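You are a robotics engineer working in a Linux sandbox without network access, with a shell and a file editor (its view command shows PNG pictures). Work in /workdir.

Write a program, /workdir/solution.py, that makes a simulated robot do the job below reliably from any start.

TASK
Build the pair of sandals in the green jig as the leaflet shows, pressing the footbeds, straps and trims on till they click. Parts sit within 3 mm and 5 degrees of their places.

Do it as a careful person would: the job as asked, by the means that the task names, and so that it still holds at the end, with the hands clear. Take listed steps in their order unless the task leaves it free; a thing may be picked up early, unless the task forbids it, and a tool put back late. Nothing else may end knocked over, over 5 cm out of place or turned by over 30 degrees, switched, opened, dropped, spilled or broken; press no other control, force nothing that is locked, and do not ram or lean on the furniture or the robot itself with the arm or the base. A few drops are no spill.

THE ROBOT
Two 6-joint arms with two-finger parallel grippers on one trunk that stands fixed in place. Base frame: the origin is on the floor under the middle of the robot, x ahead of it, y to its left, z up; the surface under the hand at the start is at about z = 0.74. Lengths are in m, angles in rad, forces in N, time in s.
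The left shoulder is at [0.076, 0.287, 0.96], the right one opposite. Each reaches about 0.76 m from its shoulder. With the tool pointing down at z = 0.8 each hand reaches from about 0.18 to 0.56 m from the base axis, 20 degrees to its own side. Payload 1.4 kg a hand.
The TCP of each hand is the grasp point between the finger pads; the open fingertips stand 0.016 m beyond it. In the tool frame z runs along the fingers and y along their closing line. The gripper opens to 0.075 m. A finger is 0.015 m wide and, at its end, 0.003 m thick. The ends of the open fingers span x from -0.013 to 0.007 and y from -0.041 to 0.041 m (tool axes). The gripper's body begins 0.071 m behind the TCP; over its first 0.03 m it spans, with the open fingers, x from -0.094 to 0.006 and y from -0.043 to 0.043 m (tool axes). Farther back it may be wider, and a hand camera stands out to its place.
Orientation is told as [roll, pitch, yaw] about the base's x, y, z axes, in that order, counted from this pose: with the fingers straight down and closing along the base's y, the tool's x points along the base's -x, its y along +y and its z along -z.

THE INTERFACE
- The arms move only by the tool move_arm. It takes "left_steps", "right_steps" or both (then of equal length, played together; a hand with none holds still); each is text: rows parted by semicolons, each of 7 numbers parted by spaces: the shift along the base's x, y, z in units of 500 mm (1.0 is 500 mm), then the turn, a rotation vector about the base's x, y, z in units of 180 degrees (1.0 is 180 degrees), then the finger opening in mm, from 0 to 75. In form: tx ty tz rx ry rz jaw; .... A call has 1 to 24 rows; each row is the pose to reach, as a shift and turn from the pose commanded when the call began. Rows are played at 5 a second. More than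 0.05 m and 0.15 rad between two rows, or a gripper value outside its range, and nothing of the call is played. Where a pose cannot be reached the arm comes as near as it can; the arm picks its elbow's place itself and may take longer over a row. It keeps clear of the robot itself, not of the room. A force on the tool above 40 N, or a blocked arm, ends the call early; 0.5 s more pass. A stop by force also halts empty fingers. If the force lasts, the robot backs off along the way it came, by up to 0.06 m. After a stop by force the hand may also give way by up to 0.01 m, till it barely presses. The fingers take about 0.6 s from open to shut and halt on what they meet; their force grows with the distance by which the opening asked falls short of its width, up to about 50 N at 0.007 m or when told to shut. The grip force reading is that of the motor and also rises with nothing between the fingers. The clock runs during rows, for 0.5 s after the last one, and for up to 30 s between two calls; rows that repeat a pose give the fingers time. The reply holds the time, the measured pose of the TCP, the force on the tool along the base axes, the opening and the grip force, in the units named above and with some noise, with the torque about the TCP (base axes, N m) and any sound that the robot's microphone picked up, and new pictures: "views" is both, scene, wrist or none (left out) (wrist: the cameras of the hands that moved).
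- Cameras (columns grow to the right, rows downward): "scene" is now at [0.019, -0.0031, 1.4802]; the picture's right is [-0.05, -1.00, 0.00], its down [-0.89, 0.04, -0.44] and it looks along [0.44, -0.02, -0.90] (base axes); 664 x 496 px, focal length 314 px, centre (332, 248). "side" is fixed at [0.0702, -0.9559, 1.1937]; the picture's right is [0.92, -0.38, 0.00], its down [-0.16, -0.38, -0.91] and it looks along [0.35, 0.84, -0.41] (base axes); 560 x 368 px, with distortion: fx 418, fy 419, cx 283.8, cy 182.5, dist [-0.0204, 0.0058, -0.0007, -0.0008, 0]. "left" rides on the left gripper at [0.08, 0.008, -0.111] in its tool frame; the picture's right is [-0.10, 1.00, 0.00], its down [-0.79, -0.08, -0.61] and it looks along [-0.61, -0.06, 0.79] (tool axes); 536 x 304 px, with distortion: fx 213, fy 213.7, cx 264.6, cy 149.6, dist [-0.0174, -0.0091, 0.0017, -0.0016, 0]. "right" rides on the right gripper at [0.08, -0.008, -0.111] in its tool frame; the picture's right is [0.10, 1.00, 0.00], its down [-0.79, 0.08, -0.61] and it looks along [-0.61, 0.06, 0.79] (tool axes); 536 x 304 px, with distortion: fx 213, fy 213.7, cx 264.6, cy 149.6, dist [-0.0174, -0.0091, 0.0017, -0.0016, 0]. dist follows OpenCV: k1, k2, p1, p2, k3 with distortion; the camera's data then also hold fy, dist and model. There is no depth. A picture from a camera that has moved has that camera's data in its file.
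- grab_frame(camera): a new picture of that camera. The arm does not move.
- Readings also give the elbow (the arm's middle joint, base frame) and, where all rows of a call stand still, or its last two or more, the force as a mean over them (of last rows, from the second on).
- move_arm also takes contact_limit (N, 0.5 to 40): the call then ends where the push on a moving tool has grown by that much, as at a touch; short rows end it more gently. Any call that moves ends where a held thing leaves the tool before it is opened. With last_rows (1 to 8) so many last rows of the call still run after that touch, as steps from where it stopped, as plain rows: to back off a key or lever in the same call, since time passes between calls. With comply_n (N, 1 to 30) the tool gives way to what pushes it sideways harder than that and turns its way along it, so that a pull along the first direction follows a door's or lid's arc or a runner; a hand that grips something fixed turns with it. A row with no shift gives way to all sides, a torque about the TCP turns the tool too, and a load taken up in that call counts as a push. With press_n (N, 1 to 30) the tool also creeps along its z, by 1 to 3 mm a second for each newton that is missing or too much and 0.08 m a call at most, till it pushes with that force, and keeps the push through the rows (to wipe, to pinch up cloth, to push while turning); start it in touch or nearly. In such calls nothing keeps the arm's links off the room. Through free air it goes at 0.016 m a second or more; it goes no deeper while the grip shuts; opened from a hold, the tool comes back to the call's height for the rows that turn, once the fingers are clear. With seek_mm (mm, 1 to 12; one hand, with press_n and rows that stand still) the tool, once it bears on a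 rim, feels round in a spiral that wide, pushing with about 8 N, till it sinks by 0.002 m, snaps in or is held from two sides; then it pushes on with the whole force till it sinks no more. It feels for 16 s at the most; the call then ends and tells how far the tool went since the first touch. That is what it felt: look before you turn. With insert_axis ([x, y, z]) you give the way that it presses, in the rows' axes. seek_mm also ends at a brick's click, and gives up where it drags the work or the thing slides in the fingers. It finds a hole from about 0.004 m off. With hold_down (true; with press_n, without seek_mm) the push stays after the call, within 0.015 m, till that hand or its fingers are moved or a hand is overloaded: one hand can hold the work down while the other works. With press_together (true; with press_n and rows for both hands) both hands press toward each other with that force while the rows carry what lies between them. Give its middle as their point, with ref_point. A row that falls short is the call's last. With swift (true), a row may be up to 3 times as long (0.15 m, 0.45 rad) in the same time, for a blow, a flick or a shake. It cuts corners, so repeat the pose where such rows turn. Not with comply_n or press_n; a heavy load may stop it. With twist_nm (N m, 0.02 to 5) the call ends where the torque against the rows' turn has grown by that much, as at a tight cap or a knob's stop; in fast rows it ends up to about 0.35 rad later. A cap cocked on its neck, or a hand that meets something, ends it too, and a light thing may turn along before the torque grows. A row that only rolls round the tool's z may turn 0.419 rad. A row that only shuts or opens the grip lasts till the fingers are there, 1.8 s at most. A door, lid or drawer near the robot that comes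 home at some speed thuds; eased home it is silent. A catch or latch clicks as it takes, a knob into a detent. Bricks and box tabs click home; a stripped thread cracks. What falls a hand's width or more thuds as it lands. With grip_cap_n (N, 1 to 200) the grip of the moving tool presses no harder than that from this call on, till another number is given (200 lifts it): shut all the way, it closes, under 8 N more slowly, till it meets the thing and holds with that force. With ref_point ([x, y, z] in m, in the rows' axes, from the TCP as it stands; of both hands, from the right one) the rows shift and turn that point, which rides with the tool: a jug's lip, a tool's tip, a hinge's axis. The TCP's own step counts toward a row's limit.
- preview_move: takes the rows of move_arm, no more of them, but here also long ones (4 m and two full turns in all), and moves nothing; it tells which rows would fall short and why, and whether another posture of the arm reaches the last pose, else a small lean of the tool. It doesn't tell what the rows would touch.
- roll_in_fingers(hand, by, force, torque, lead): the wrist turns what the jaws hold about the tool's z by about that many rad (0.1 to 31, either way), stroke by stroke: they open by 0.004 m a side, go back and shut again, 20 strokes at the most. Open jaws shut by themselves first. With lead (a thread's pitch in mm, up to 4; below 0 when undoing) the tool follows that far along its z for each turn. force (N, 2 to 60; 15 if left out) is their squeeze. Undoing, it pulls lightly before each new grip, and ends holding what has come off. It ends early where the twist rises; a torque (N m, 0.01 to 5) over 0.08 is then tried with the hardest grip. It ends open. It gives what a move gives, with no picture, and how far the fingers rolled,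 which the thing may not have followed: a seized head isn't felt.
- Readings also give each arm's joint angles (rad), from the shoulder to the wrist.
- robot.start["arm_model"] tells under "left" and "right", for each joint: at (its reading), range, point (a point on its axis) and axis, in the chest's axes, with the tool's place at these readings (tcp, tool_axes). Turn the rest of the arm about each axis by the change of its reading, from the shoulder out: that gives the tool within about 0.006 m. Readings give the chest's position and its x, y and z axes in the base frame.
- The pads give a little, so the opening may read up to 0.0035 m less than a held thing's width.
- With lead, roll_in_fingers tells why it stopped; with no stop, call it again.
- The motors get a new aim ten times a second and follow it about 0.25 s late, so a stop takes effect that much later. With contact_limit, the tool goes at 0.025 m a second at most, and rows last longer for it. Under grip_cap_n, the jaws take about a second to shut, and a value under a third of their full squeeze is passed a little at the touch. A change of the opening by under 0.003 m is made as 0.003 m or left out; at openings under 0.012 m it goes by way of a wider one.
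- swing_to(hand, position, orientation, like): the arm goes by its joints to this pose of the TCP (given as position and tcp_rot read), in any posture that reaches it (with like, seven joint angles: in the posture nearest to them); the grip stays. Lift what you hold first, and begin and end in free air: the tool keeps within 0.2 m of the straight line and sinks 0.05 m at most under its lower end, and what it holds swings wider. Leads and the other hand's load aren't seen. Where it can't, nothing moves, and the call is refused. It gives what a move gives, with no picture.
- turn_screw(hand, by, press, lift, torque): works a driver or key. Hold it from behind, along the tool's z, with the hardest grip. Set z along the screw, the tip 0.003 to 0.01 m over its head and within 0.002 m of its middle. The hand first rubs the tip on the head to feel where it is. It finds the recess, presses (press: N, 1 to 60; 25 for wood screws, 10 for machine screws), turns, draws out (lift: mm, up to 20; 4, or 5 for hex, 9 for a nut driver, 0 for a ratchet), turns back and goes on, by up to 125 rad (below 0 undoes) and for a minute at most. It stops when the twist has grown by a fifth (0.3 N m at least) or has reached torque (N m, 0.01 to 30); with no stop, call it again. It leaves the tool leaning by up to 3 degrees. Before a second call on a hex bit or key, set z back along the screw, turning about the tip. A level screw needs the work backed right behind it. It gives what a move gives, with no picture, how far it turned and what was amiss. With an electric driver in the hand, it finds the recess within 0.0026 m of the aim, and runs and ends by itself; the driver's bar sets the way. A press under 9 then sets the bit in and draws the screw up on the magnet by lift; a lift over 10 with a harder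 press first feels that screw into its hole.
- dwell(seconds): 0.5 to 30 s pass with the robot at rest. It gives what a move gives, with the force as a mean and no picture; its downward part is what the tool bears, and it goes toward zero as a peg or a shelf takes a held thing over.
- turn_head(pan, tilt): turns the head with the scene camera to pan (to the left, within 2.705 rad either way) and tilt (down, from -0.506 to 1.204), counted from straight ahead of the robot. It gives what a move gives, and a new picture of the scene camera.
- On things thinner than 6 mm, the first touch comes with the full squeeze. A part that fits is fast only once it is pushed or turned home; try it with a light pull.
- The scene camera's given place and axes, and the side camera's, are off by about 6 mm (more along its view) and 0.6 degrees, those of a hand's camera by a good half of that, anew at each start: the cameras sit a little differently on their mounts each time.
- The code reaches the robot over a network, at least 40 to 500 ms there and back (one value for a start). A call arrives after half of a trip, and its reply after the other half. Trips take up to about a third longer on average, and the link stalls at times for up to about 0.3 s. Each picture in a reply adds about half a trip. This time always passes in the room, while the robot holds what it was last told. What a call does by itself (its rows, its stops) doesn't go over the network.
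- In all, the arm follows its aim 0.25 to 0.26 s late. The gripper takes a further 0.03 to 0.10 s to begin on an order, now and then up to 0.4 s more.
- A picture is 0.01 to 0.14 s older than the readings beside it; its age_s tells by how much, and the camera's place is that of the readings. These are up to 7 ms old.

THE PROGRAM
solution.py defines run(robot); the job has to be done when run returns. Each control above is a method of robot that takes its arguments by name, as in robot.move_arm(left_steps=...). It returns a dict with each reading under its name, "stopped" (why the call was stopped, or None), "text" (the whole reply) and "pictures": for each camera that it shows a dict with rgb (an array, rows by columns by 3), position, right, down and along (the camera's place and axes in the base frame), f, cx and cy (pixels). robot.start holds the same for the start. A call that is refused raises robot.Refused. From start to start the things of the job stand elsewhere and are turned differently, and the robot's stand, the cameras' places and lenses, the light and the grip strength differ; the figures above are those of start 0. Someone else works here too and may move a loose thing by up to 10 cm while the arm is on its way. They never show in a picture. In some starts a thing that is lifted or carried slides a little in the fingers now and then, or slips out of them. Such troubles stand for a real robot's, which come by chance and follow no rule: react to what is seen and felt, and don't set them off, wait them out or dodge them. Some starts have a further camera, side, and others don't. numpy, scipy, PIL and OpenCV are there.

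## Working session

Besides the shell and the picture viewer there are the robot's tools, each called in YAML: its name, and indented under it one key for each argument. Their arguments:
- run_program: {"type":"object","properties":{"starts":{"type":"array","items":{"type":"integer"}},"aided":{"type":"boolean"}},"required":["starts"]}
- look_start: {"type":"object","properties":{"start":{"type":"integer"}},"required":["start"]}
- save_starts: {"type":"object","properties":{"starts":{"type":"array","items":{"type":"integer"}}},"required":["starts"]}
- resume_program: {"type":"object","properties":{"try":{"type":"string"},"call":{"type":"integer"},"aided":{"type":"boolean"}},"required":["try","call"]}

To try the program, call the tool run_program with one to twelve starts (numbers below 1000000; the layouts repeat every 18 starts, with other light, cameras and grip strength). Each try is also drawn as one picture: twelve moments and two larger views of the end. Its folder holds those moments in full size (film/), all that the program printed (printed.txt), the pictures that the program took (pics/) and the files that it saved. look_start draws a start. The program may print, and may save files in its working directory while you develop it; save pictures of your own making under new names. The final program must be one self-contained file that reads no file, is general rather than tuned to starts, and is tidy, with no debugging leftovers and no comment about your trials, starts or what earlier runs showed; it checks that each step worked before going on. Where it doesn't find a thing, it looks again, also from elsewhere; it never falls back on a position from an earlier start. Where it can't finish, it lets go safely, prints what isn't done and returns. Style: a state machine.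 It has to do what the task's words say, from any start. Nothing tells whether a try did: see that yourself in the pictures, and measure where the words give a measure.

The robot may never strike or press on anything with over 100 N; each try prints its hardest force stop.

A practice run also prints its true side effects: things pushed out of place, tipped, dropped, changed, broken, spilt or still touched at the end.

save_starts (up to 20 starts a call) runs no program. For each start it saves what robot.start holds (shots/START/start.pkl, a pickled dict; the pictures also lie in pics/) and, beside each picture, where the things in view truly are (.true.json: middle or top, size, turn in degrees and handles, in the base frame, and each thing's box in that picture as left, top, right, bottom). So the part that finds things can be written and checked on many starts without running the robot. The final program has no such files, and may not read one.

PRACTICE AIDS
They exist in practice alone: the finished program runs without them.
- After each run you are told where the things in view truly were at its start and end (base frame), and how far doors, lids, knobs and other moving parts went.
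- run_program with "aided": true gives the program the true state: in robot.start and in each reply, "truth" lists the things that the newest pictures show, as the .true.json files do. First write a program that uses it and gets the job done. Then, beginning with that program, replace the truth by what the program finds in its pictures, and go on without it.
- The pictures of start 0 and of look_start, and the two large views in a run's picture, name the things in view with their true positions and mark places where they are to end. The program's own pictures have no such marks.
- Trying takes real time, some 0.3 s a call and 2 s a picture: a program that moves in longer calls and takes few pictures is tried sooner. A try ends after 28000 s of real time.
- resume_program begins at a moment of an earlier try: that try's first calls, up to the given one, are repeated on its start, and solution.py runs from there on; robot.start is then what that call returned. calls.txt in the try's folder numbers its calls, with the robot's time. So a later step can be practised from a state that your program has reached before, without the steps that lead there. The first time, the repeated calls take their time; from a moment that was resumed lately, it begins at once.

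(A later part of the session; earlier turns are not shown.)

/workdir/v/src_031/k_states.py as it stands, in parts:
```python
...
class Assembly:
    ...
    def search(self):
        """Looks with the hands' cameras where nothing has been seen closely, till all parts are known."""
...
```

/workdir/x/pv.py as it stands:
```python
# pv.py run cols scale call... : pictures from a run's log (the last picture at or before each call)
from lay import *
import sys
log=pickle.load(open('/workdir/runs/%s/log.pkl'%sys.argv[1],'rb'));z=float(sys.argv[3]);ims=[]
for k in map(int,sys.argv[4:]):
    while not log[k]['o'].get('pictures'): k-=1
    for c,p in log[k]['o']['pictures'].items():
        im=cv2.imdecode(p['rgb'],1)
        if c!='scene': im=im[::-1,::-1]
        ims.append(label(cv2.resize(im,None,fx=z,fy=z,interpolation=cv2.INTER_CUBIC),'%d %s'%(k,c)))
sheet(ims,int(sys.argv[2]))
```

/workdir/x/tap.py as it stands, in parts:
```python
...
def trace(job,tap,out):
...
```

run_program:
  starts: [0,1,2,4,5,6,10,12]
  aided: true

```text
start 0: the program ran to its end; ended at 1602 s after 883 calls; force stops 0; side effects: none; picture: runs/031_start0/film.png
truly, at the start (base frame, m): left outsole middle [0.492, 0.138, 0.757], turned -82.0 degrees; left cork platform middle [0.464, -0.336, 0.75], turned -108.0 degrees; right outsole middle [0.415, -0.197, 0.757], turned -93.0 degrees; right cork platform middle [0.471, 0.29, 0.75], turned -82.0 degrees; left footbed middle [0.499, 0.523, 0.745], turned -177.0 degrees; toe strap middle [0.292, 0.423, 0.752], turned 61.0 degrees; leather flower middle [0.288, 0.079, 0.745], turned 137.0 degrees; instep strap middle [0.309, 0.164, 0.753], turned -52.0 degrees; dress buckle middle [0.236, -0.057, 0.744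], turned -48.0 degrees; ankle strap middle [0.227, 0.324, 0.751], turned -97.0 degrees; dome stud middle [0.23, -0.117, 0.746], turned 153.0 degrees; right footbed middle [0.639, -0.48, 0.745], turned -88.0 degrees; toe strap middle [0.279, 0.019, 0.752], turned 174.0 degrees; leather flower middle [0.25, -0.193, 0.745], turned -96.0 degrees; instep strap middle [0.269, -0.342, 0.753], turned 71.0 degrees; dress buckle middle [0.293, -0.115, 0.744], turned 89.0 degrees
truly, at the end (base frame, m): left outsole middle [0.45, 0.029, 0.765], turned -90.0 degrees; left cork platform middle [0.45, 0.03, 0.767], turned -90.0 degrees; right outsole middle [0.449, -0.087, 0.765], turned -90.0 degrees; right cork platform middle [0.449, -0.087, 0.767], turned -90.0 degrees; left footbed middle [0.45, 0.029, 0.783], turned -90.0 degrees; toe strap middle [0.521, 0.029, 0.801], turned -90.0 degrees; leather flower middle [0.521, 0.029, 0.823], turned -150.0 degrees; instep strap middle [0.475, 0.029, 0.809], turned 90.0 degrees; dress buckle middle [0.475, 0.029, 0.838], turned -90.0 degrees; ankle strap middle [0.398, 0.029, 0.818], turned 90.0 degrees; dome stud middle [0.397, -0.086, 0.858], turned -127.0 degrees; right footbed middle [0.449, -0.087, 0.783], turned -90.0 degrees; toe strap middle [0.52, -0.087, 0.801], turned 89.0 degrees; leather flower middle [0.52, -0.087, 0.823], turned -151.0 degrees; instep strap middle [0.475, -0.087, 0.809], turned -91.0 degrees; dress buckle middle [0.475, -0.087, 0.838], turned 90.0 degrees
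Setback: the footbed is not held as it should be
Setback: the footbed is not held as it should be
Setback: the left arm fell short of its aim
Setback: the dome is not where it was seen
Both sandals are built.

start 1: the program ran to its end; ended at 1346 s after 836 calls; force stops 1, the hardest at 40 N; side effects: none; picture: runs/031_start1/film.png
truly, at the start (base frame, m): left outsole middle [0.497, 0.187, 0.757], turned -85.0 degrees; left cork platform middle [0.518, -0.3, 0.75], turned -90.0 degrees; right outsole middle [0.526, -0.197, 0.757], turned -89.0 degrees; right cork platform middle [0.523, 0.336, 0.75], turned -91.0 degrees; left footbed middle [0.698, 0.496, 0.745], turned -86.0 degrees; toe strap middle [0.341, 0.326, 0.752], turned 31.0 degrees; leather flower middle [0.299, 0.124, 0.745], turned -70.0 degrees; instep strap middle [0.345, 0.244, 0.769], turned -90.0 degrees; dress buckle middle [0.282, 0.189, 0.744], turned 52.0 degrees; ankle strap middle [0.341, 0.516, 0.751], turned -71.0 degrees; dome stud middle [0.392, -0.119, 0.746], turned 112.0 degrees; right footbed middle [0.518, -0.415, 0.745], turned -90.0 degrees; toe strap middle [0.353, -0.255, 0.752], turned -90.0 degrees; leather flower middle [0.325, -0.055, 0.745], turned -169.0 degrees; instep strap middle [0.388, -0.533, 0.753], turned 25.0 degrees; dress buckle middle [0.333, 0.013, 0.744], turned -118.0 degrees
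truly, at the end (base frame, m): left outsole middle [0.499, 0.079, 0.765], turned -90.0 degrees; left cork platform middle [0.499, 0.079, 0.767], turned -90.0 degrees; right outsole middle [0.499, -0.039, 0.765], turned -90.0 degrees; right cork platform middle [0.499, -0.038, 0.767], turned -90.0 degrees; left footbed middle [0.499, 0.079, 0.783], turned -90.0 degrees; toe strap middle [0.57, 0.079, 0.801], turned 90.0 degrees; leather flower middle [0.57, 0.079, 0.823], turned 30.0 degrees; instep strap middle [0.525, 0.078, 0.809], turned -89.0 degrees; dress buckle middle [0.525, 0.078, 0.838], turned 90.0 degrees; ankle strap middle [0.447, 0.077, 0.818], turned -90.0 degrees; dome stud middle [0.447, 0.078, 0.858], turned 127.0 degrees; right footbed middle [0.499, -0.039, 0.783], turned -90.0 degrees; toe strap middle [0.571, -0.038, 0.801], turned -90.0 degrees; leather flower middle [0.571, -0.038, 0.823], turned 151.0 degrees; instep strap middle [0.525, -0.039, 0.809], turned -90.0 degrees; dress buckle middle [0.525, -0.038, 0.838], turned -90.0 degrees
Setback: the footbed does not go into its place in this grasp
Both sandals are built.

start 2: the program ran to its end; ended at 1290 s after 844 calls; force stops 0; side effects: none; picture: runs/031_start2/film.png
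truly, at the start (base frame, m): left outsole middle [0.509, 0.184, 0.757], turned 85.0 degrees; left cork platform middle [0.467, -0.288, 0.75], turned -88.0 degrees; right outsole middle [0.449, -0.164, 0.757], turned -98.0 degrees; right cork platform middle [0.609, 0.328, 0.75], turned -86.0 degrees; left footbed middle [0.529, 0.529, 0.745], turned 25.0 degrees; toe strap middle [0.37, 0.467, 0.752], turned 107.0 degrees; leather flower middle [0.423, 0.293, 0.745], turned -33.0 degrees; instep strap middle [0.311, 0.307, 0.753], turned 160.0 degrees; dress buckle middle [0.301, 0.181, 0.744], turned -95.0 degrees; ankle strap middle [0.277, 0.525, 0.751], turned 107.0 degrees; dome stud middle [0.381, 0.384, 0.746], turned -15.0 degrees; right footbed middle [0.531, -0.45, 0.745], turned -88.0 degrees; toe strap middle [0.264, -0.24, 0.761], turned -63.0 degrees; leather flower middle [0.284, -0.124, 0.745], turned 108.0 degrees; instep strap middle [0.363, -0.488, 0.753], turned -177.0 degrees; dress buckle middle [0.266, -0.025, 0.744], turned 119.0 degrees
truly, at the end (base frame, m): left outsole middle [0.449, 0.078, 0.765], turned -90.0 degrees; left cork platform middle [0.449, 0.078, 0.767], turned -90.0 degrees; right outsole middle [0.449, -0.039, 0.765], turned -90.0 degrees; right cork platform middle [0.449, -0.039, 0.767], turned -90.0 degrees; left footbed middle [0.449, 0.078, 0.783], turned -90.0 degrees; toe strap middle [0.521, 0.078, 0.801], turned -91.0 degrees; leather flower middle [0.521, 0.078, 0.823], turned 31.0 degrees; instep strap middle [0.475, 0.077, 0.809], turned -91.0 degrees; dress buckle middle [0.475, 0.078, 0.838], turned -90.0 degrees; ankle strap middle [0.397, 0.077, 0.818], turned -90.0 degrees; dome stud middle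 [0.397, 0.078, 0.858], turned -149.0 degrees; right footbed middle [0.449, -0.039, 0.783], turned -90.0 degrees; toe strap middle [0.521, -0.038, 0.801], turned -90.0 degrees; leather flower middle [0.521, -0.038, 0.823], turned 30.0 degrees; instep strap middle [0.475, -0.038, 0.809], turned 90.0 degrees; dress buckle middle [0.475, -0.038, 0.838], turned -90.0 degrees
Setback: the cork is not where it was seen
Setback: the instep is not where it was seen
Setback: the buckle does not go into its place in this grasp
Both sandals are built.

start 4: the program ran to its end; ended at 1646 s after 877 calls; force stops 0; side effects: none; picture: runs/031_start4/film.png
truly, at the start (base frame, m): left outsole middle [0.6, 0.278, 0.757], turned 82.0 degrees; left cork platform middle [0.571, -0.251, 0.75], turned -91.0 degrees; right outsole middle [0.576, -0.116, 0.757], turned 92.0 degrees; right cork platform middle [0.657, 0.4, 0.75], turned 91.0 degrees; left footbed middle [0.558, 0.505, 0.745], turned -90.0 degrees; toe strap middle [0.399, 0.225, 0.752], turned -112.0 degrees; leather flower middle [0.392, 0.456, 0.745], turned -68.0 degrees; instep strap middle [0.373, 0.327, 0.753], turned -107.0 degrees; dress buckle middle [0.457, 0.389, 0.744], turned 59.0 degrees; ankle strap middle [0.602, 0.633, 0.751], turned -136.0 degrees; dome stud middle [0.382, 0.049, 0.746], turned -11.0 degrees; right footbed middle [0.568, -0.365, 0.745], turned -90.0 degrees; toe strap middle [0.377, -0.204, 0.752], turned -59.0 degrees; leather flower middle [0.407, -0.113, 0.745], turned -147.0 degrees; instep strap middle [0.451, -0.457, 0.753], turned 123.0 degrees; dress buckle middle [0.334, 0.047, 0.744], turned 179.0 degrees
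truly, at the end (base frame, m): left outsole middle [0.549, 0.127, 0.765], turned -90.0 degrees; left cork platform middle [0.549, 0.128, 0.767], turned -90.0 degrees; right outsole middle [0.549, 0.012, 0.765], turned -89.0 degrees; right cork platform middle [0.549, 0.012, 0.767], turned -89.0 degrees; left footbed middle [0.549, 0.127, 0.783], turned -90.0 degrees; toe strap middle [0.62, 0.127, 0.801], turned 90.0 degrees; leather flower middle [0.62, 0.127, 0.823], turned -29.0 degrees; instep strap middle [0.575, 0.126, 0.809], turned -89.0 degrees; dress buckle middle [0.575, 0.127, 0.838], turned 90.0 degrees; ankle strap middle [0.497, 0.126, 0.818], turned -90.0 degrees; dome stud middle [0.497, 0.127, 0.858], turned 64.0 degrees; right footbed middle [0.549, 0.012, 0.783], turned -90.0 degrees; toe strap middle [0.62, 0.013, 0.801], turned -90.0 degrees; leather flower middle [0.62, 0.013, 0.823], turned 152.0 degrees; instep strap middle [0.575, 0.012, 0.809], turned -89.0 degrees; dress buckle middle [0.575, 0.013, 0.838], turned -89.0 degrees
Setback: the right arm was stopped: stopped in row 5 (right hand): the held thing left the tool; the commanded pose is now the measured one
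Setback: the toe is not held as it should be
Setback: the instep is not where it was seen
Setback: the instep is not where it was seen
Setback: the right hand does not see the instep in the other one
Setback: the dome is not where it was seen
Both sandals are built.

start 5: the program ran to its end; ended at 1103 s after 716 calls; force stops 0; side effects: none; picture: runs/031_start5/film.png
truly, at the start (base frame, m): left outsole middle [0.53, 0.258, 0.757], turned 106.0 degrees; left cork platform middle [0.482, -0.223, 0.75], turned -97.0 degrees; right outsole middle [0.476, -0.107, 0.757], turned -90.0 degrees; right cork platform middle [0.605, 0.427, 0.75], turned 92.0 degrees; left footbed middle [0.525, 0.575, 0.745], turned 86.0 degrees; toe strap middle [0.356, 0.361, 0.752], turned -101.0 degrees; leather flower middle [0.283, 0.179, 0.745], turned -111.0 degrees; instep strap middle [0.259, 0.325, 0.753], turned -58.0 degrees; dress buckle middle [0.271, 0.097, 0.744], turned -45.0 degrees; ankle strap middle [0.386, 0.445, 0.751], turned 20.0 degrees; dome stud middle [0.278, 0.4, 0.746], turned -61.0 degrees; right footbed middle [0.447, -0.353, 0.745], turned -91.0 degrees; toe strap middle [0.305, -0.185, 0.752], turned 91.0 degrees; leather flower middle [0.366, 0.286, 0.745], turned 131.0 degrees; instep strap middle [0.28, -0.266, 0.753], turned -177.0 degrees; dress buckle middle [0.246, 0.009, 0.744], turned -77.0 degrees
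truly, at the end (base frame, m): left outsole middle [0.449, 0.127, 0.765], turned -90.0 degrees; left cork platform middle [0.449, 0.127, 0.767], turned -90.0 degrees; right outsole middle [0.451, 0.011, 0.765], turned -90.0 degrees; right cork platform middle [0.451, 0.012, 0.767], turned -90.0 degrees; left footbed middle [0.449, 0.127, 0.783], turned -90.0 degrees; toe strap middle [0.52, 0.127, 0.801], turned 90.0 degrees; leather flower middle [0.522, 0.012, 0.823], turned -29.0 degrees; instep strap middle [0.475, 0.126, 0.809], turned -90.0 degrees; dress buckle middle [0.475, 0.127, 0.838], turned -90.0 degrees; ankle strap middle [0.397, 0.127, 0.818], turned 90.0 degrees; dome stud middle [0.397, 0.127, 0.858], turned -16.0 degrees; right footbed middle [0.451, 0.011, 0.783], turned -90.0 degrees; toe strap middle [0.522, 0.012, 0.801], turned -90.0 degrees; leather flower middle [0.52, 0.127, 0.823], turned 91.0 degrees; instep strap middle [0.476, 0.011, 0.809], turned -90.0 degrees; dress buckle middle [0.476, 0.012, 0.838], turned -90.0 degrees
Both sandals are built.

start 6: the program ran to its end; ended at 1188 s after 799 calls; force stops 0; side effects: none; picture: runs/031_start6/film.png
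truly, at the start (base frame, m): left outsole middle [0.475, 0.157, 0.757], turned -106.0 degrees; left cork platform middle [0.468, -0.35, 0.75], turned -90.0 degrees; right outsole middle [0.485, -0.244, 0.757], turned -92.0 degrees; right cork platform middle [0.48, 0.292, 0.75], turned -91.0 degrees; left footbed middle [0.441, 0.403, 0.745], turned -93.0 degrees; toe strap middle [0.565, 0.523, 0.752], turned -92.0 degrees; leather flower middle [0.306, 0.164, 0.745], turned 78.0 degrees; instep strap middle [0.254, 0.422, 0.753], turned -73.0 degrees; dress buckle middle [0.253, 0.078, 0.744], turned -61.0 degrees; ankle strap middle [0.292, 0.289, 0.751], turned 69.0 degrees; dome stud middle [0.251, 0.15, 0.746], turned 52.0 degrees; right footbed middle [0.496, -0.466, 0.745], turned -98.0 degrees; toe strap middle [0.31, -0.257, 0.752], turned -177.0 degrees; leather flower middle [0.283, 0.026, 0.745], turned -88.0 degrees; instep strap middle [0.286, -0.396, 0.753], turned -122.0 degrees; dress buckle middle [0.277, -0.169, 0.744], turned 128.0 degrees
truly, at the end (base frame, m): left outsole middle [0.449, 0.027, 0.765], turned -90.0 degrees; left cork platform middle [0.45, 0.027, 0.767], turned -90.0 degrees; right outsole middle [0.449, -0.087, 0.765], turned -90.0 degrees; right cork platform middle [0.45, -0.087, 0.767], turned -90.0 degrees; left footbed middle [0.449, 0.027, 0.783], turned -90.0 degrees; toe strap middle [0.521, 0.027, 0.801], turned -90.0 degrees; leather flower middle [0.521, 0.027, 0.823], turned 90.0 degrees; instep strap middle [0.475, 0.027, 0.809], turned 90.0 degrees; dress buckle middle [0.475, 0.027, 0.838], turned -90.0 degrees; ankle strap middle [0.397, 0.027, 0.818], turned 90.0 degrees; dome stud middle [0.397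, 0.026, 0.858], turned -102.0 degrees; right footbed middle [0.449, -0.087, 0.783], turned -90.0 degrees; toe strap middle [0.521, -0.086, 0.801], turned -90.0 degrees; leather flower middle [0.521, -0.086, 0.823], turned 151.0 degrees; instep strap middle [0.475, -0.087, 0.809], turned -90.0 degrees; dress buckle middle [0.475, -0.086, 0.838], turned -90.0 degrees
Setback: the footbed does not go into its place in this grasp
Both sandals are built.

start 10: the program ran to its end; ended at 2696 s after 1336 calls; force stops 0; side effects: none; picture: runs/031_start10/film.png
truly, at the start (base frame, m): left outsole middle [0.424, 0.28, 0.757], turned -86.0 degrees; left cork platform middle [0.418, -0.25, 0.75], turned -90.0 degrees; right outsole middle [0.408, -0.095, 0.757], turned -95.0 degrees; right cork platform middle [0.418, 0.39, 0.75], turned -90.0 degrees; left footbed middle [0.448, 0.624, 0.745], turned -12.0 degrees; toe strap middle [0.246, 0.401, 0.752], turned -13.0 degrees; leather flower middle [0.245, -0.005, 0.745], turned -147.0 degrees; instep strap middle [0.199, 0.297, 0.753], turned 92.0 degrees; dress buckle middle [0.251, 0.21, 0.744], turned 159.0 degrees; ankle strap middle [0.243, 0.54, 0.751], turned 92.0 degrees; dome stud middle [0.196, 0.144, 0.746], turned -44.0 degrees; right footbed middle [0.478, -0.364, 0.745], turned -92.0 degrees; toe strap middle [0.252, -0.231, 0.752], turned -113.0 degrees; leather flower middle [0.275, -0.331, 0.745], turned 117.0 degrees; instep strap middle [0.285, -0.434, 0.753], turned 141.0 degrees; dress buckle middle [0.183, -0.249, 0.744], turned -138.0 degrees
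truly, at the end (base frame, m): left outsole middle [0.399, 0.129, 0.765], turned -89.0 degrees; left cork platform middle [0.398, 0.129, 0.767], turned -89.0 degrees; right outsole middle [0.399, 0.01, 0.765], turned -90.0 degrees; right cork platform middle [0.4, 0.01, 0.767], turned -90.0 degrees; left footbed middle [0.399, 0.129, 0.783], turned -89.0 degrees; toe strap middle [0.47, 0.129, 0.801], turned -90.0 degrees; leather flower middle [0.47, 0.129, 0.823], turned 151.0 degrees; instep strap middle [0.425, 0.129, 0.809], turned 90.0 degrees; dress buckle middle [0.414, 0.133, 0.839], turned 86.0 degrees; ankle strap middle [0.347, 0.127, 0.818], turned -90.0 degrees; dome stud middle [0.347, 0.128, 0.858], turned 32.0 degrees; right footbed middle [0.399, 0.01, 0.783], turned -90.0 degrees; toe strap middle [0.471, 0.01, 0.801], turned 90.0 degrees; leather flower middle [0.471, 0.011, 0.823], turned 90.0 degrees; instep strap middle [0.425, 0.011, 0.809], turned 90.0 degrees; dress buckle middle [0.425, 0.011, 0.838], turned -90.0 degrees
Setback: the cork does not go into its place in this grasp
Setback: the buckle is not where it was seen
Setback: there is no way to go on with the buckle
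Setback: the buckle does not sit in its place
Setback: the buckle is not where it was seen
Setback: the dome is not where it was seen
Setback: the dome is not where it was seen
Setback: no buckle is found within reach
Setback: no buckle is found within reach
Setback: no buckle is found within reach
Setback: no buckle is found within reach
Setback: no buckle is found within reach
Setback: no buckle is found within reach
Setback: no buckle is found within reach
Setback: no buckle is found within reach
Setback: no buckle is found within reach
Setback: no buckle is found within reach
Setback: no buckle is found within reach
Setback: no buckle is found within reach
Setback: no buckle is found within reach
Not built in: left buckle

start 12: the program ran to its end; ended at 1378 s after 845 calls; force stops 0; side effects: none; picture: runs/031_start12/film.png
truly, at the start (base frame, m): left outsole middle [0.37, 0.137, 0.757], turned -89.0 degrees; left cork platform middle [0.417, -0.353, 0.75], turned 97.0 degrees; right outsole middle [0.403, -0.229, 0.757], turned -88.0 degrees; right cork platform middle [0.453, 0.288, 0.75], turned 99.0 degrees; left footbed middle [0.419, 0.495, 0.745], turned 20.0 degrees; toe strap middle [0.267, 0.251, 0.752], turned 130.0 degrees; leather flower middle [0.179, 0.279, 0.745], turned 157.0 degrees; instep strap middle [0.198, 0.161, 0.753], turned 175.0 degrees; dress buckle middle [0.193, -0.149, 0.744], turned -30.0 degrees; ankle strap middle [0.232, 0.439, 0.751], turned 74.0 degrees; dome stud middle [0.245, 0.354, 0.746], turned -133.0 degrees; right footbed middle [0.357, -0.517, 0.745], turned 108.0 degrees; toe strap middle [0.213, -0.27, 0.752], turned 22.0 degrees; leather flower middle [0.208, -0.343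, 0.745], turned -177.0 degrees; instep strap middle [0.182, -0.447, 0.753], turned 91.0 degrees; dress buckle middle [0.18, 0.012, 0.744], turned 141.0 degrees
truly, at the end (base frame, m): left outsole middle [0.349, 0.027, 0.765], turned -90.0 degrees; left cork platform middle [0.348, 0.028, 0.767], turned -90.0 degrees; right outsole middle [0.349, -0.089, 0.765], turned -90.0 degrees; right cork platform middle [0.349, -0.09, 0.767], turned -90.0 degrees; left footbed middle [0.349, 0.027, 0.783], turned -90.0 degrees; toe strap middle [0.421, 0.027, 0.801], turned -90.0 degrees; leather flower middle [0.421, 0.026, 0.823], turned -150.0 degrees; instep strap middle [0.375, 0.026, 0.809], turned -90.0 degrees; dress buckle middle [0.375, 0.027, 0.838], turned -90.0 degrees; ankle strap middle [0.297, 0.026, 0.818], turned -90.0 degrees; dome stud middle [0.297, 0.027, 0.858], turned -12.0 degrees; right footbed middle [0.349, -0.089, 0.783], turned -90.0 degrees; toe strap middle [0.42, -0.089, 0.801], turned -91.0 degrees; leather flower middle [0.42, -0.089, 0.823], turned 151.0 degrees; instep strap middle [0.375, -0.089, 0.809], turned -90.0 degrees; dress buckle middle [0.18, 0.012, 0.744], turned 141.0 degrees
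Setback: the buckle is not where it was seen
Setback: the buckle is not where it was seen
Setback: the buckle is not where it was seen
Setback: the buckle is not where it was seen
Setback: no buckle is found within reach
Setback: no buckle is found within reach
Setback: no buckle is found within reach
Setback: no buckle is found within reach
Setback: no buckle is found within reach
Setback: no buckle is found within reach
Setback: no buckle is found within reach
Setback: no buckle is found within reach
Setback: no buckle is found within reach
Setback: no buckle is found within reach
Setback: no buckle is found within reach
Setback: no buckle is found within reach
Setback: no buckle is found within reach
Not built in: right buckle
```

```bash
cd /workdir && sort -k2 -n /tmp/mon.txt | tail -2; awk '$1>=40' runs/031_start12/trace.txt | grep -v "    " | grep -E "choose|search|!!|inspect" | awk '$1<130 || $1>700' | cut -c1-150 | head -90
```

```text
20:37 1806 0.98 23 15 212 15 216 15 15 209 215 15 220 15 229 15 213 15 222 
20:36 1830 0.80 23 15 204 15 213 15 15 208 216 15 216 15 228 15 212 15 221 
  41  141s search missing dome cpu 2
  43  146s search missing  cpu 1
  43  146s search missing  cpu 0
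  43  146s choose EARLY buckle side -1 arm -1 at [ 198.7 -147.   744.2] tilt 22 rss 272 cpu 1
  46  158s !! approach the buckle is not where it was seen
  48  162s search missing  cpu 1
  48  162s search missing  cpu 0
  48  162s choose EARLY buckle side 1 arm 1 at [187.2  11.  744.2] tilt 30 rss 272 cpu 1
  51  174s !! approach the buckle is not where it was seen
  53  182s search missing buckle cpu 1
  55  188s search missing  cpu 2
  55  188s search missing  cpu 0
  55  188s choose EARLY buckle side -1 arm 1 at [ 196.5 -150.8  744.2] tilt 22 rss 272 cpu 1
  57  193s !! approach the buckle is not where it was seen
  60  202s search missing  cpu 1
  60  202s search missing  cpu 0
  60  202s choose EARLY buckle side -1 arm -1 at [ 199.  -147.4  744.2] tilt 30 rss 272 cpu 1
  74  227s inspect rest w=42.5 cpu 1
  80  239s choose EARLY buckle side 1 arm -1 at [184.9  12.4 744.2] tilt 30 rss 274 cpu 1
  82  245s !! approach the buckle is not where it was seen
  84  250s search missing buckle cpu 1
  86  253s search missing buckle cpu 1
  88  259s search missing buckle cpu 1
  91  267s search missing buckle cpu 2
  93  270s search missing buckle cpu 1
  95  274s search missing buckle cpu 1
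  98  283s search missing buckle cpu 1
 100  286s search missing buckle cpu 1
 102  290s search missing buckle cpu 1
 104  295s search missing buckle cpu 1
 106  298s search missing buckle cpu 1
 109  307s search missing buckle cpu 1
 109  307s search missing buckle cpu 0
 109  307s choose EARLY dome side -1 arm -1 at [171.2 -59.3 746. ] tilt 30 rss 330 cpu 2
 121  328s inspect rest w=14.6 cpu 2
 127  339s choose outsole side -1 arm -1 at [ 410.6 -224.   757.4] tilt 0 rss 330 cpu 0
 703 1158s choose flower side 1 arm 1 at [434.  278.1 744.5] tilt 10 rss 389 cpu 0
 705 1164s choose flower side 1 arm 1 at [434.6 277.1 744.5] tilt 10 rss 389 cpu 0
 717 1180s inspect fit w=26.0 cpu 0
 731 1198s search missing buckle cpu 0
 731 1198s choose buckle side 1 arm -1 at [ 499.8 -430.9  744.2] tilt 10 rss 389 cpu 0
 743 1216s inspect fit w=27.6 cpu 0
 760 1238s search missing buckle cpu 0
 760 1238s choose dome side -1 arm -1 at [ 299.8 -416.7  746. ] tilt 10 rss 389 cpu 0
 771 1251s inspect fit w=14.6 cpu 0
 795 1275s search missing buckle cpu 0
 795 1275s choose dome side 1 arm 1 at [242.2 351.8 746. ] tilt 0 rss 389 cpu 0
 809 1296s inspect fit w=14.6 cpu 0
 824 1313s search missing buckle cpu 0
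 826 1319s !! choose no buckle is found within reach
 826 1319s choose dome side 1 arm 1 at [299.2  27.2 858.2] tilt 1 rss 389 cpu 1
 828 1323s search missing buckle cpu 1
 831 1331s search missing  cpu 1
 831 1331s search missing  cpu 0
 834 1342s !! choose no buckle is found within reach
 834 1342s choose  rss 389 cpu 4
 834 1342s search missing  cpu 0
 835 1342s !! choose no buckle is found within reach
 835 1342s choose  rss 389 cpu 3
 835 1342s search missing  cpu 0
 836 1342s !! choose no buckle is found within reach
 836 1342s choose  rss 389 cpu 3
 836 1342s search missing  cpu 0
 837 1342s !! choose no buckle is found within reach
 837 1342s choose  rss 389 cpu 3
 837 1342s search missing  cpu 0
 838 1342s !! choose no buckle is found within reach
 838 1342s choose  rss 389 cpu 3
 838 1342s search missing  cpu 0
 839 1342s !! choose no buckle is found within reach
 839 1342s choose  rss 389 cpu 3
 839 1342s search missing  cpu 0
 840 1342s !! choose no buckle is found within reach
 840 1342s choose  rss 389 cpu 3
 840 1342s search missing  cpu 0
 841 1342s !! choose no buckle is found within reach
 841 1342s choose  rss 389 cpu 3
 841 1342s search missing  cpu 0
 842 1342s !! choose no buckle is found within reach
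 842 1342s choose  rss 389 cpu 3
 842 1342s search missing  cpu 0
 843 1342s !! choose no buckle is found within reach
 843 1342s choose  rss 389 cpu 3
 843 1342s search missing  cpu 0
 844 1342s !! choose no buckle is found within reach
 844 1342s choose  rss 389 cpu 3
 844 1342s search missing  cpu 0
 845 1342s !! choose no buckle is found within reach
 845 1342s choose  rss 389 cpu 3
```

```bash
cd /workdir && grep -v "    " runs/031_start10/trace.txt | grep -E "choose|!!|inspect|verify" | awk '$1>600' | cut -c1-150 | head -70
```

```text
 616 1017s verify [ 0.3  0.2 -0.5  0.5  4.8 -4.2] cpu 0
 616 1017s choose flower side 1 arm 1 at [ 296.2 -141.2  744.5] tilt 10 rss 370 cpu 0
 629 1034s inspect fit w=26.0 cpu 0
 643 1050s verify [-0.1 -0.1  0.7 -7.6 -5.4  0.4] cpu 0
 643 1050s choose flower side -1 arm -1 at [ 274.6 -324.6  744.5] tilt 20 rss 370 cpu 0
 656 1072s inspect fit w=25.5 cpu 0
 676 1097s verify [-0.2  0.1  0.7  3.6 -3.2  4. ] cpu 0
 676 1097s choose buckle side -1 arm -1 at [ 180.2 -242.3  744.2] tilt 22 rss 370 cpu 1
 678 1102s !! approach the buckle is not where it was seen
 690 1132s choose buckle side -1 arm -1 at [ 180.6 -243.5  744.2] tilt 38 rss 370 cpu 1
 706 1160s !! inspect there is no way to go on with the buckle
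 706 1160s inspect  cpu 1
 710 1168s choose buckle side -1 arm -1 at [ 263.4 -229.5  744.2] tilt 10 rss 370 cpu 0
 721 1182s inspect fit w=27.4 cpu 0
 739 1207s verify [-0.1 -0.   0.6 -8.6 43.2 32.6] cpu 1
 739 1207s choose buckle side 1 arm 1 at [237.  218.9 744.2] tilt 10 rss 370 cpu 0
 752 1230s inspect fit w=32.9 cpu 0
 773 1259s verify [ -2.1  -1.3   0.1  -2.7 -48.3 -12.5] cpu 0
 789 1284s !! verify the buckle does not sit in its place
 789 1284s verify [-3.3  2.  -1.  15.5  5.6 17.8] cpu 0
 789 1284s choose buckle side 1 arm 1 at [409.3 141.3 837. ] tilt 9 rss 370 cpu 0
 791 1287s !! approach the buckle is not where it was seen
 820 1368s choose dome side 1 arm 1 at [183.9 149.2 746. ] tilt 10 rss 370 cpu 0
 822 1372s !! approach the dome is not where it was seen
 853 1464s choose dome side 1 arm -1 at [183.3 149.8 746. ] tilt 10 rss 370 cpu 0
 857 1476s !! approach the dome is not where it was seen
 888 1567s choose dome side -1 arm -1 at [223.8  89.2 746. ] tilt 10 rss 370 cpu 0
 902 1593s inspect fit w=14.9 cpu 0
 918 1612s verify [ 0.4  0.2  0.3  2.6 14.3 -0.4] cpu 0
 918 1612s choose dome side 1 arm 1 at [185.9 150.8 746. ] tilt 10 rss 370 cpu 0
 932 1637s inspect fit w=14.9 cpu 0
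 960 1670s verify [-0.  -0.4  0.3 -3.2 -2.8  0.1] cpu 0
 962 1675s !! choose no buckle is found within reach
 962 1675s choose dome side 1 arm 1 at [335.2 137.  857.7] tilt 10 rss 370 cpu 1
 996 1766s !! choose no buckle is found within reach
 996 1766s choose dome side 1 arm 1 at [335.2 137.  857.7] tilt 10 rss 370 cpu 1
1027 1851s !! choose no buckle is found within reach
1027 1851s choose dome side 1 arm 1 at [335.2 137.  857.7] tilt 10 rss 370 cpu 1
1059 1937s !! choose no buckle is found within reach
1059 1937s choose dome side 1 arm 1 at [335.2 137.  857.7] tilt 10 rss 370 cpu 1
1089 2019s !! choose no buckle is found within reach
1089 2019s choose dome side 1 arm 1 at [335.2 137.  857.7] tilt 10 rss 370 cpu 1
1120 2107s !! choose no buckle is found within reach
1120 2107s choose dome side 1 arm 1 at [335.2 137.  857.7] tilt 10 rss 370 cpu 1
1151 2188s !! choose no buckle is found within reach
1151 2188s choose dome side 1 arm 1 at [335.2 137.  857.7] tilt 10 rss 370 cpu 1
1181 2267s !! choose no buckle is found within reach
1181 2267s choose dome side 1 arm 1 at [335.2 137.  857.7] tilt 10 rss 370 cpu 1
1213 2354s !! choose no buckle is found within reach
1213 2354s choose dome side 1 arm 1 at [335.2 137.  857.7] tilt 10 rss 370 cpu 1
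1243 2436s !! choose no buckle is found within reach
1243 2436s choose dome side 1 arm 1 at [335.2 137.  857.7] tilt 10 rss 370 cpu 1
1275 2524s !! choose no buckle is found within reach
1275 2524s choose dome side 1 arm 1 at [335.2 137.  857.7] tilt 10 rss 370 cpu 1
1305 2605s !! choose no buckle is found within reach
1305 2605s choose dome side 1 arm 1 at [335.2 137.  857.7] tilt 10 rss 370 cpu 1
1336 2695s !! choose no buckle is found within reach
1336 2695s choose dome side 1 arm 1 at [335.2 137.  857.7] tilt 10 rss 370 cpu 1
```

```bash
cd /workdir/x && python3 pv.py 031_start12 3 1 46 51 57 63 82 831 && cp ../v/a.png ../v/b.png && python3 pv.py 031_start10 3 1 678 822 857 698 773 791; awk '$1>=690 && $1<=706 || $1>=739 && $1<=792' ../runs/031_start10/trace.txt | cut -c1-150
```

```text
 690 1132s search missing  cpu 1
 690 1132s search missing  cpu 0
 690 1132s choose buckle side -1 arm -1 at [ 180.6 -243.5  744.2] tilt 38 rss 370 cpu 1
 692 1138s approach  cpu 0
 695 1141s     fit find_lying 0.80 539 [ 0.9  2.1  0.  -0.  -0.1 -0.7]
 696 1143s     nudge [ 0.1  0.8 -0.3 -2.9  1.7 -2. ]
 700 1147s     fit find_lying 0.78 556 [-0.7 -1.   0.   0.1 -0.1 13.8]
 700 1147s take_trim  cpu 0
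 701 1150s lift  cpu 0
 702 1150s     fit find 0.86 563 [-0.1  0.3  1.3  0.2 -0.1 -0. ]
 706 1160s !! inspect there is no way to go on with the buckle
 706 1160s inspect  cpu 1
 706 1160s recover  cpu 0
 739 1207s     fit locate 0.74 1242 [-0.5  0.6  0.2  5.9  1.8  1.1]
 739 1207s     fit find_in_place 0.60 453 [ 0.1 -0.   0.1  0.5 -1.7 -1.6]
 739 1207s verify [-0.1 -0.   0.6 -8.6 43.2 32.6] cpu 1
 739 1207s search missing  cpu 0
 739 1207s choose buckle side 1 arm 1 at [237.  218.9 744.2] tilt 10 rss 370 cpu 0
 743 1219s approach  cpu 0
 745 1221s     fit find_lying 0.70 500 [ 0.3 -0.6 -0.   0.   0.1 -9.8]
 746 1222s     nudge [ 0.9  0.2  0.2  0.5 -0.5 -1. ]
 750 1228s     fit find_lying 0.71 518 [-0.8 -0.3 -0.   0.1  0.1 -1.3]
 750 1228s take_trim  cpu 0
 751 1230s lift  cpu 0
 752 1230s     fit find 0.70 519 [-0.   0.3 -0.6 -0.5  1.3  0.4]
 752 1230s inspect fit w=32.9 cpu 0
 755 1234s     fit locate 0.76 659 [-0.2 -0.4  0.3 -0.9  2.5 -1.7]
 755 1234s     fit find_sandal 0.72 392 [ 0.  -0.   0.   0.   0.  -1.9]
 755 1234s     fit find 0.73 515 [ 0.8  0.1 -0.9 -0.2  2.1  0.5]
 755 1234s     measure [ 1.1  1.1 17.8  3.1  0.1  3.7] aim [0. 0.]
 755 1234s bring  cpu 0
 757 1236s     fit locate 0.75 628 [-0.  -0.1  0.3  0.4  2.7 -0.2]
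 757 1236s     fit find_sandal 0.70 378 [ 0.1  0.   0.   0.   0.  -1. ]
 757 1236s     fit find 0.68 509 [ 0.8  0.2 -1.   0.1  2.   0.2]
 757 1236s     measure [ 0.7 -1.  10.9  1.2  1.6  1.8] aim [0. 0.]
 759 1238s align  cpu 0
 761 1241s     bear_down 4 snaps 0 [ 0.5 -0.7  2.4 -3.9 -5.8 -0.4] f [ 1.2 -0.3  4.5]
 762 1241s     fit locate 0.75 720 [0.6 0.1 0.2 0.2 1.3 0.4]
 762 1241s     fit find_sandal 0.68 430 [ 0.1 -0.   0.   0.  -0.  -1.3]
 762 1241s     fit find 0.72 509 [-0.2 -0.3  0.1 -0.6  0.4  0.4]
 762 1241s     measure [-0.5 -1.2  2.4 -5.5 -3.3 -0.4] aim [0. 0.]
 762 1241s insert snaps 0 cpu 0
 763 1242s     bear_down 6 snaps 0 [ 0.1 -1.   2.7 -4.5 -6.5 -1.9] f [ 1.4 -1.5  7. ]
 764 1244s     bear_down 11 snaps 0 [-0.2 -0.7  2.3 -4.4 -6.3 -2.2] f [-1.5 -0.5  5.1]
 765 1246s     bear_down 16 snaps 0 [-0.2 -0.7  2.5 -3.  -4.6 -3.3] f [-1.3  0.4  4.9]
 766 1248s     bear_down 22 snaps 0 [-0.5 -1.   2.7 -4.5 -3.6 -7.4] f [ 1.4 -1.2  2.2]
 767 1251s     bear_down 28 snaps 0 [ 0.  -0.4  2.8  1.7 -3.3 -4.4] f [ 2.5 -1.   6.2]
 768 1254s     bear_down 34 snaps 0 [-0.5  0.5  2.2  4.5 -5.  -3.7] f [ 0.1 -0.5  5.6]
 769 1255s     bear_down 1 snaps 0 [-1.  -0.1  2.4  0.7 -2.8 -2.2] f [ 0.3 -1.   0.3]
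 770 1255s     fit locate 0.75 678 [ 0.1  0.4 -0.1  0.9  2.7  0.2]
 770 1255s     fit find_sandal 0.67 418 [-0.  -0.   0.   0.  -0.   2.5]
 770 1255s     fit find 0.69 505 [ 0.6  0.2 -0.6 -0.3  1.   0.4]
 770 1255s     measure [-0.3 -0.3  1.9 -1.7 -1.8 -5.2] aim [0. 0.]
 770 1255s press snaps 0 cpu 0
 772 1259s release  cpu 0
 773 1259s     fit locate 0.73 773 [ 0.3 -0.3 -0.2 -1.8  0.6 -0.3]
 773 1259s     fit find_in_place 0.69 470 [-0.1  0.   0.1 -1.2 -1.6  5.7]
 773 1259s verify [ -2.1  -1.3   0.1  -2.7 -48.3 -12.5] cpu 0
 776 1263s     fit locate 0.73 1057 [-0.2 -0.   0.3  0.2  0.8  1.2]
 776 1263s     fit find_in_place 0.64 488 [ 0.1  0.2  0.1 -0.7 -5.8  0.1]
 780 1268s     bear_down 6 snaps 0 [  2.4  -0.4   5.   -1.9 -15.1  -2. ] f [ 2.1 -0.4  7.9]
 781 1270s     bear_down 11 snaps 0 [  2.1  -0.    4.4   0.5 -17.7   4.7] f [ 1.  -0.5  7.9]
 782 1271s     bear_down 16 snaps 0 [  2.    0.6   4.4   6.  -12.9  -0.1] f [-1.3  0.8  5.9]
 783 1274s     bear_down 22 snaps 0 [ 1.   0.7  4.4 10.6 -6.2 -3.2] f [ 1.  -1.3  7.5]
 784 1276s     bear_down 28 snaps 0 [-0.4  2.2  4.2 17.5 -0.2  0.6] f [-3.   1.   2.8]
 785 1280s     bear_down 34 snaps 0 [-2.7  3.2  3.4 20.2  7.1 -1.5] f [-1.4  1.2  6.7]
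 786 1280s     bear_down 1 snaps 0 [-3.1  3.3  3.6 19.4  8.5  0.6] f [1.1 0.3 2.7]
 788 1284s push snaps 0 cpu 1
 789 1284s     fit locate 0.75 1148 [-0.2 -0.5  1.2 -2.8  1.7  1.6]
 789 1284s     fit find_in_place 0.53 440 [-0.4  0.1 -0.4  3.9  3.7  0.8]
 789 1284s !! verify the buckle does not sit in its place
 789 1284s verify [-3.3  2.  -1.  15.5  5.6 17.8] cpu 0
 789 1284s recover  cpu 0
 789 1284s search missing  cpu 0
 789 1284s choose buckle side 1 arm 1 at [409.3 141.3 837. ] tilt 9 rss 370 cpu 0
 791 1287s     fit review 0.37 404 [ -0.1   0.3  -0.3 -10.8 -14.5 -16.1]
 791 1287s !! approach the buckle is not where it was seen
 791 1287s approach  cpu 1
 791 1287s recover  cpu 0
```

View /workdir/v/b.png

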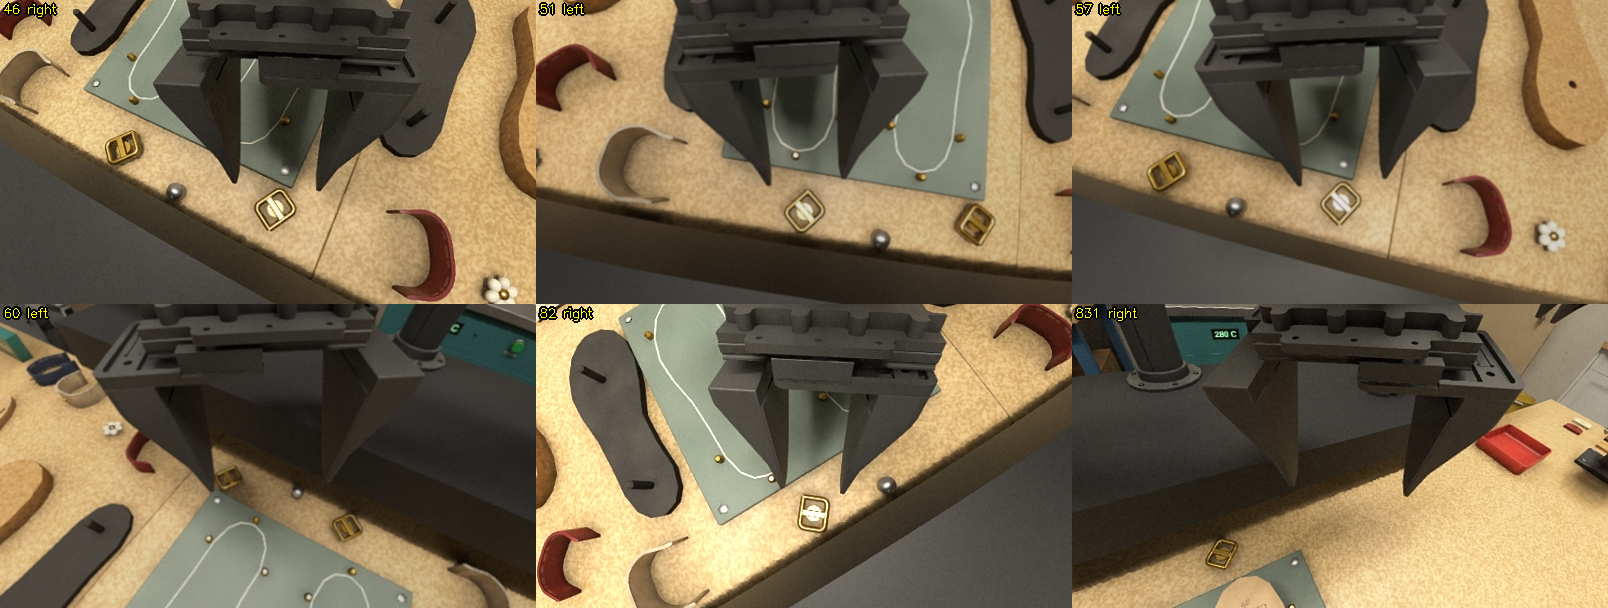

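View /workdir/v/a.png

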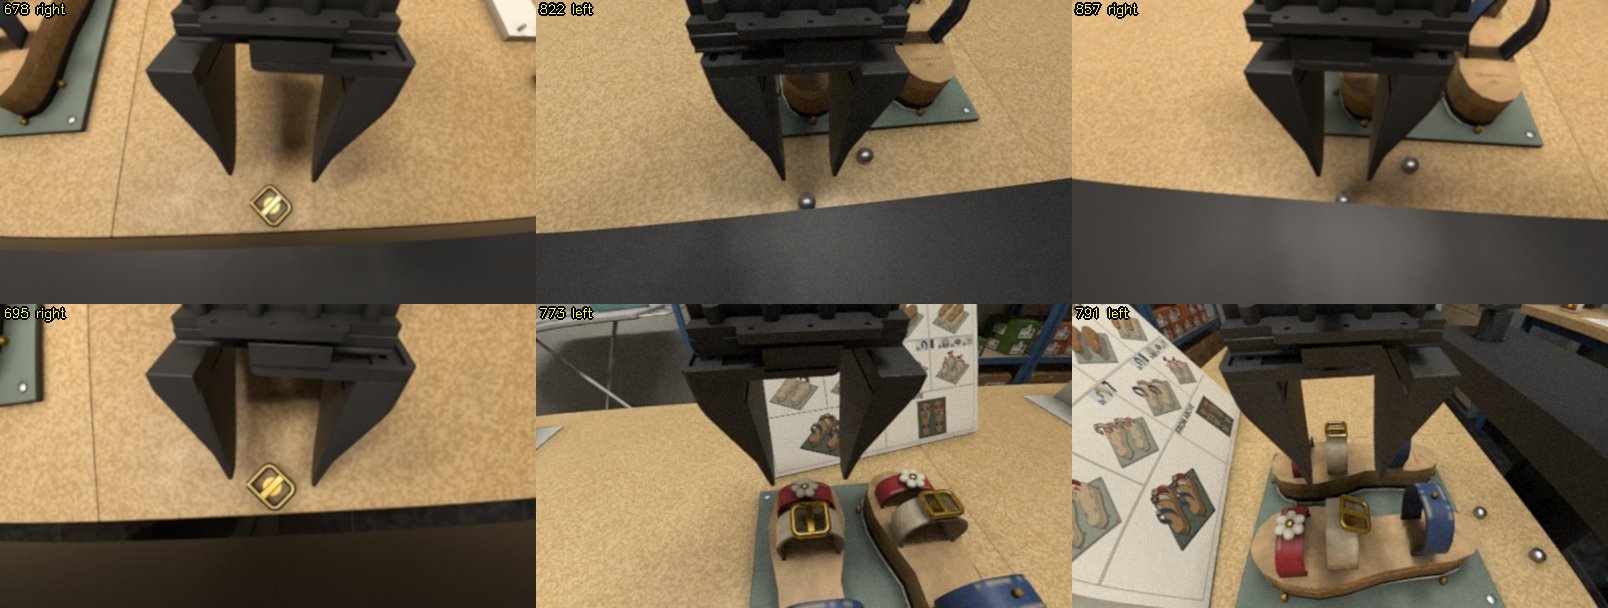

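```bash
cd /workdir/x && cat > st.py <<'E'
# st.py RUNPREFIX [kinds] : per fitting, the landings (measured z after insert; * = snapped in press) 
import sys,glob,re
kinds=sys.argv[2:] 
for f in sorted(glob.glob('/workdir/runs/%s*/trace.txt'%sys.argv[1])):
    out=[];kind=None;cur='';z=None;F=0
    for l in open(f):
        w=l.split()
        if len(w)<3: continue
        if w[2]=='choose' and len(w)>8: kind=w[4] if w[3]=='EARLY' else w[3]
        if w[2]=='measure': z=[float(x) for x in re.search(r'\[(.*?)\]',l)[1].split()]
        if w[2]=='bear_down' and int(w[3])>F and w[5]=='0': F=int(w[3])
        if w[2]=='bear_down' and w[5]=='1' and '*' not in cur[-4:]: cur+='*%s'%w[3]
        if w[2]=='bring': cur+=' |'
        if w[2]=='insert': cur+=' %.1f'%z[2] if w[4]=='0' else ' S'
        if w[2]=='press' and w[4]=='0': cur+='(no)'
        if w[2]=='push': cur+='P' if w[4]=='0' else 'P*'
        if w[2]=='verify' and cur and (not kinds or kind in kinds): out.append(kind[:2]+cur);cur=''
        if w[2]=='verify': cur=''
    print(f.split('/')[3][4:],'; '.join(out))
E
python3 st.py 031 flower buckle dome; echo; python3 st.py 031 toe instep ankle; echo;  python3 st.py 031 outsole cork footbed; grep -c " push snaps" ../runs/03[01]*/trace.txt
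```

```text
start0 fl | 3.9 1.1*11; fl | 0.8*11; bu | 3.6 4.6 4.9 1.4*22; bu | -0.3*22; do | 0.8*11; do | 3.9 4.0 4.4 1.1*16
start1 fl | 5.1*4 S; fl | 5.1 1.0*11; bu | 1.2*22; bu | 1.3*22; do | 2.5*11; do | 5.5 1.7*16
start10 fl |*4 S; fl | 0.7*16; bu | 2.5*22; bu | 2.4(no); buP; do | 0.6*11; do | 5.0 1.4*16
start12 fl | 2.2*16; fl | 1.2*11; bu | 1.5*22; do | 4.6 1.1*11; do | 2.0*11
start2 fl |*4 S; fl | 1.0*11; bu | 1.0*22; bu | 6.2 5.2 5.1 4.4 4.3 4.9 | 4.8 4.5 1.0*22; do | 2.0*16; do | 1.8*11
start4 fl | 3.4 1.9*11; fl | 6.1 5.1 1.5*11; bu | 0.6*22; bu | 0.2*28; do | 4.4 1.3*11; do | 0.3*11
start5 fl | 0.6*11; fl | 0.5*11; bu | 0.3*22; bu | 0.5*22; do | 1.0*22; do | 1.1*16
start6 fl | 4.8 1.0*11; fl | 1.6*11; bu | 1.1*28; bu | 3.5 3.5 4.0 0.7*28; do | 1.3*16; do | 2.2*16

start0 to | 1.2*28; to | 2.9*22; in | 4.7*28; in | 3.7*16; an | 3.7*22; an | 3.1*22
start1 to | 1.1*22; to | 2.7*16; in | 7.8 1.1*22; in | 2.8*22; an | 1.6*16; an | 2.5*11
start10 to | 0.9*22; to | 1.3*11; in | 3.3*22; in | 3.0*22; an | 8.0 8.2 2.3*22; an | 3.6*16
start12 to | 1.2*22; to | 3.6*22; in | 3.2*22; in | 1.0*22; an | 1.9*22; an | 8.3 1.4*16
start2 to | 1.6*16; to | 8.1 1.3*22; in | 2.6*22; in | 4.0*16; an | 8.3 1.5*22; an | 2.0*16
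start4 to | 8.6 1.8*16; to | 1.2*28; in | 4.8*22; in | 6.8 2.2*22; an | 3.4*22; an | 2.5*22
start5 to | 2.8*11; to | 8.4 3.5*28; in | 8.0 0.9*22; in | 3.0*22; an | 1.1*22; an | 8.1 1.4*16
start6 to | 2.9*16; to | 6.0 0.8*16; in | 1.2*22; in | 6.1 1.0*22; an | 1.7*16; an | 2.2*22

start0 ou | 0.3; ou | -0.3; co | 17.9; co | 17.1; fo | 2.4*22; fo | 3.2 5.7 1.2*22
start1 ou | 4.0 1.0; ou | 0.2; co | 17.4; co | 21.9 18.8; fo | 6.1 6.5 6.1 4.6 4.8 6.5 | 2.1(no) 2.0(no); foP; fo*22P*; fo | 1.6*22
start10 ou | -0.2; ou | -0.2; co | 18.8; co | 22.9 23.3 22.5 23.2 21.1 23.6 | 22.2 24.2 15.5; fo | 3.4*28; fo | 1.7*28
start12 ou | 2.0; ou | 3.4 0.9; co | 24.6 24.8 20.6; co | 18.0; fo | 4.0 1.3*22; fo | 2.4*28
start2 ou | -0.3; ou | -0.1; co | 16.7; co | 26.4 26.4 25.0 25.1 23.9 15.2; fo | 6.9 2.3*22; fo | 1.8(no); fo*22P*
start4 ou | -0.4; ou | 2.0; co | 25.2 12.5; co | 26.7 18.7; fo | 6.8 2.6*22; fo | 2.2*22
start5 ou | 0.4; ou | 0.2; co | 17.5; co | 14.5; fo | 2.3*22; fo | 1.6*22
start6 ou | 0.9; ou | -0.3; co | 21.5 16.5; co | 18.0; fo | 5.9 6.1 6.4 6.1 7.3 7.3 | 3.7*28; fo | 1.0*22
../runs/030_start11/trace.txt:0
../runs/030_start12/trace.txt:0
../runs/030_start3/trace.txt:0
../runs/030_start7/trace.txt:0
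../runs/031_start0/trace.txt:0
../runs/031_start1/trace.txt:2
../runs/031_start10/trace.txt:1
../runs/031_start12/trace.txt:0
../runs/031_start2/trace.txt:1
../runs/031_start4/trace.txt:0
../runs/031_start5/trace.txt:0
../runs/031_start6/trace.txt:0
```

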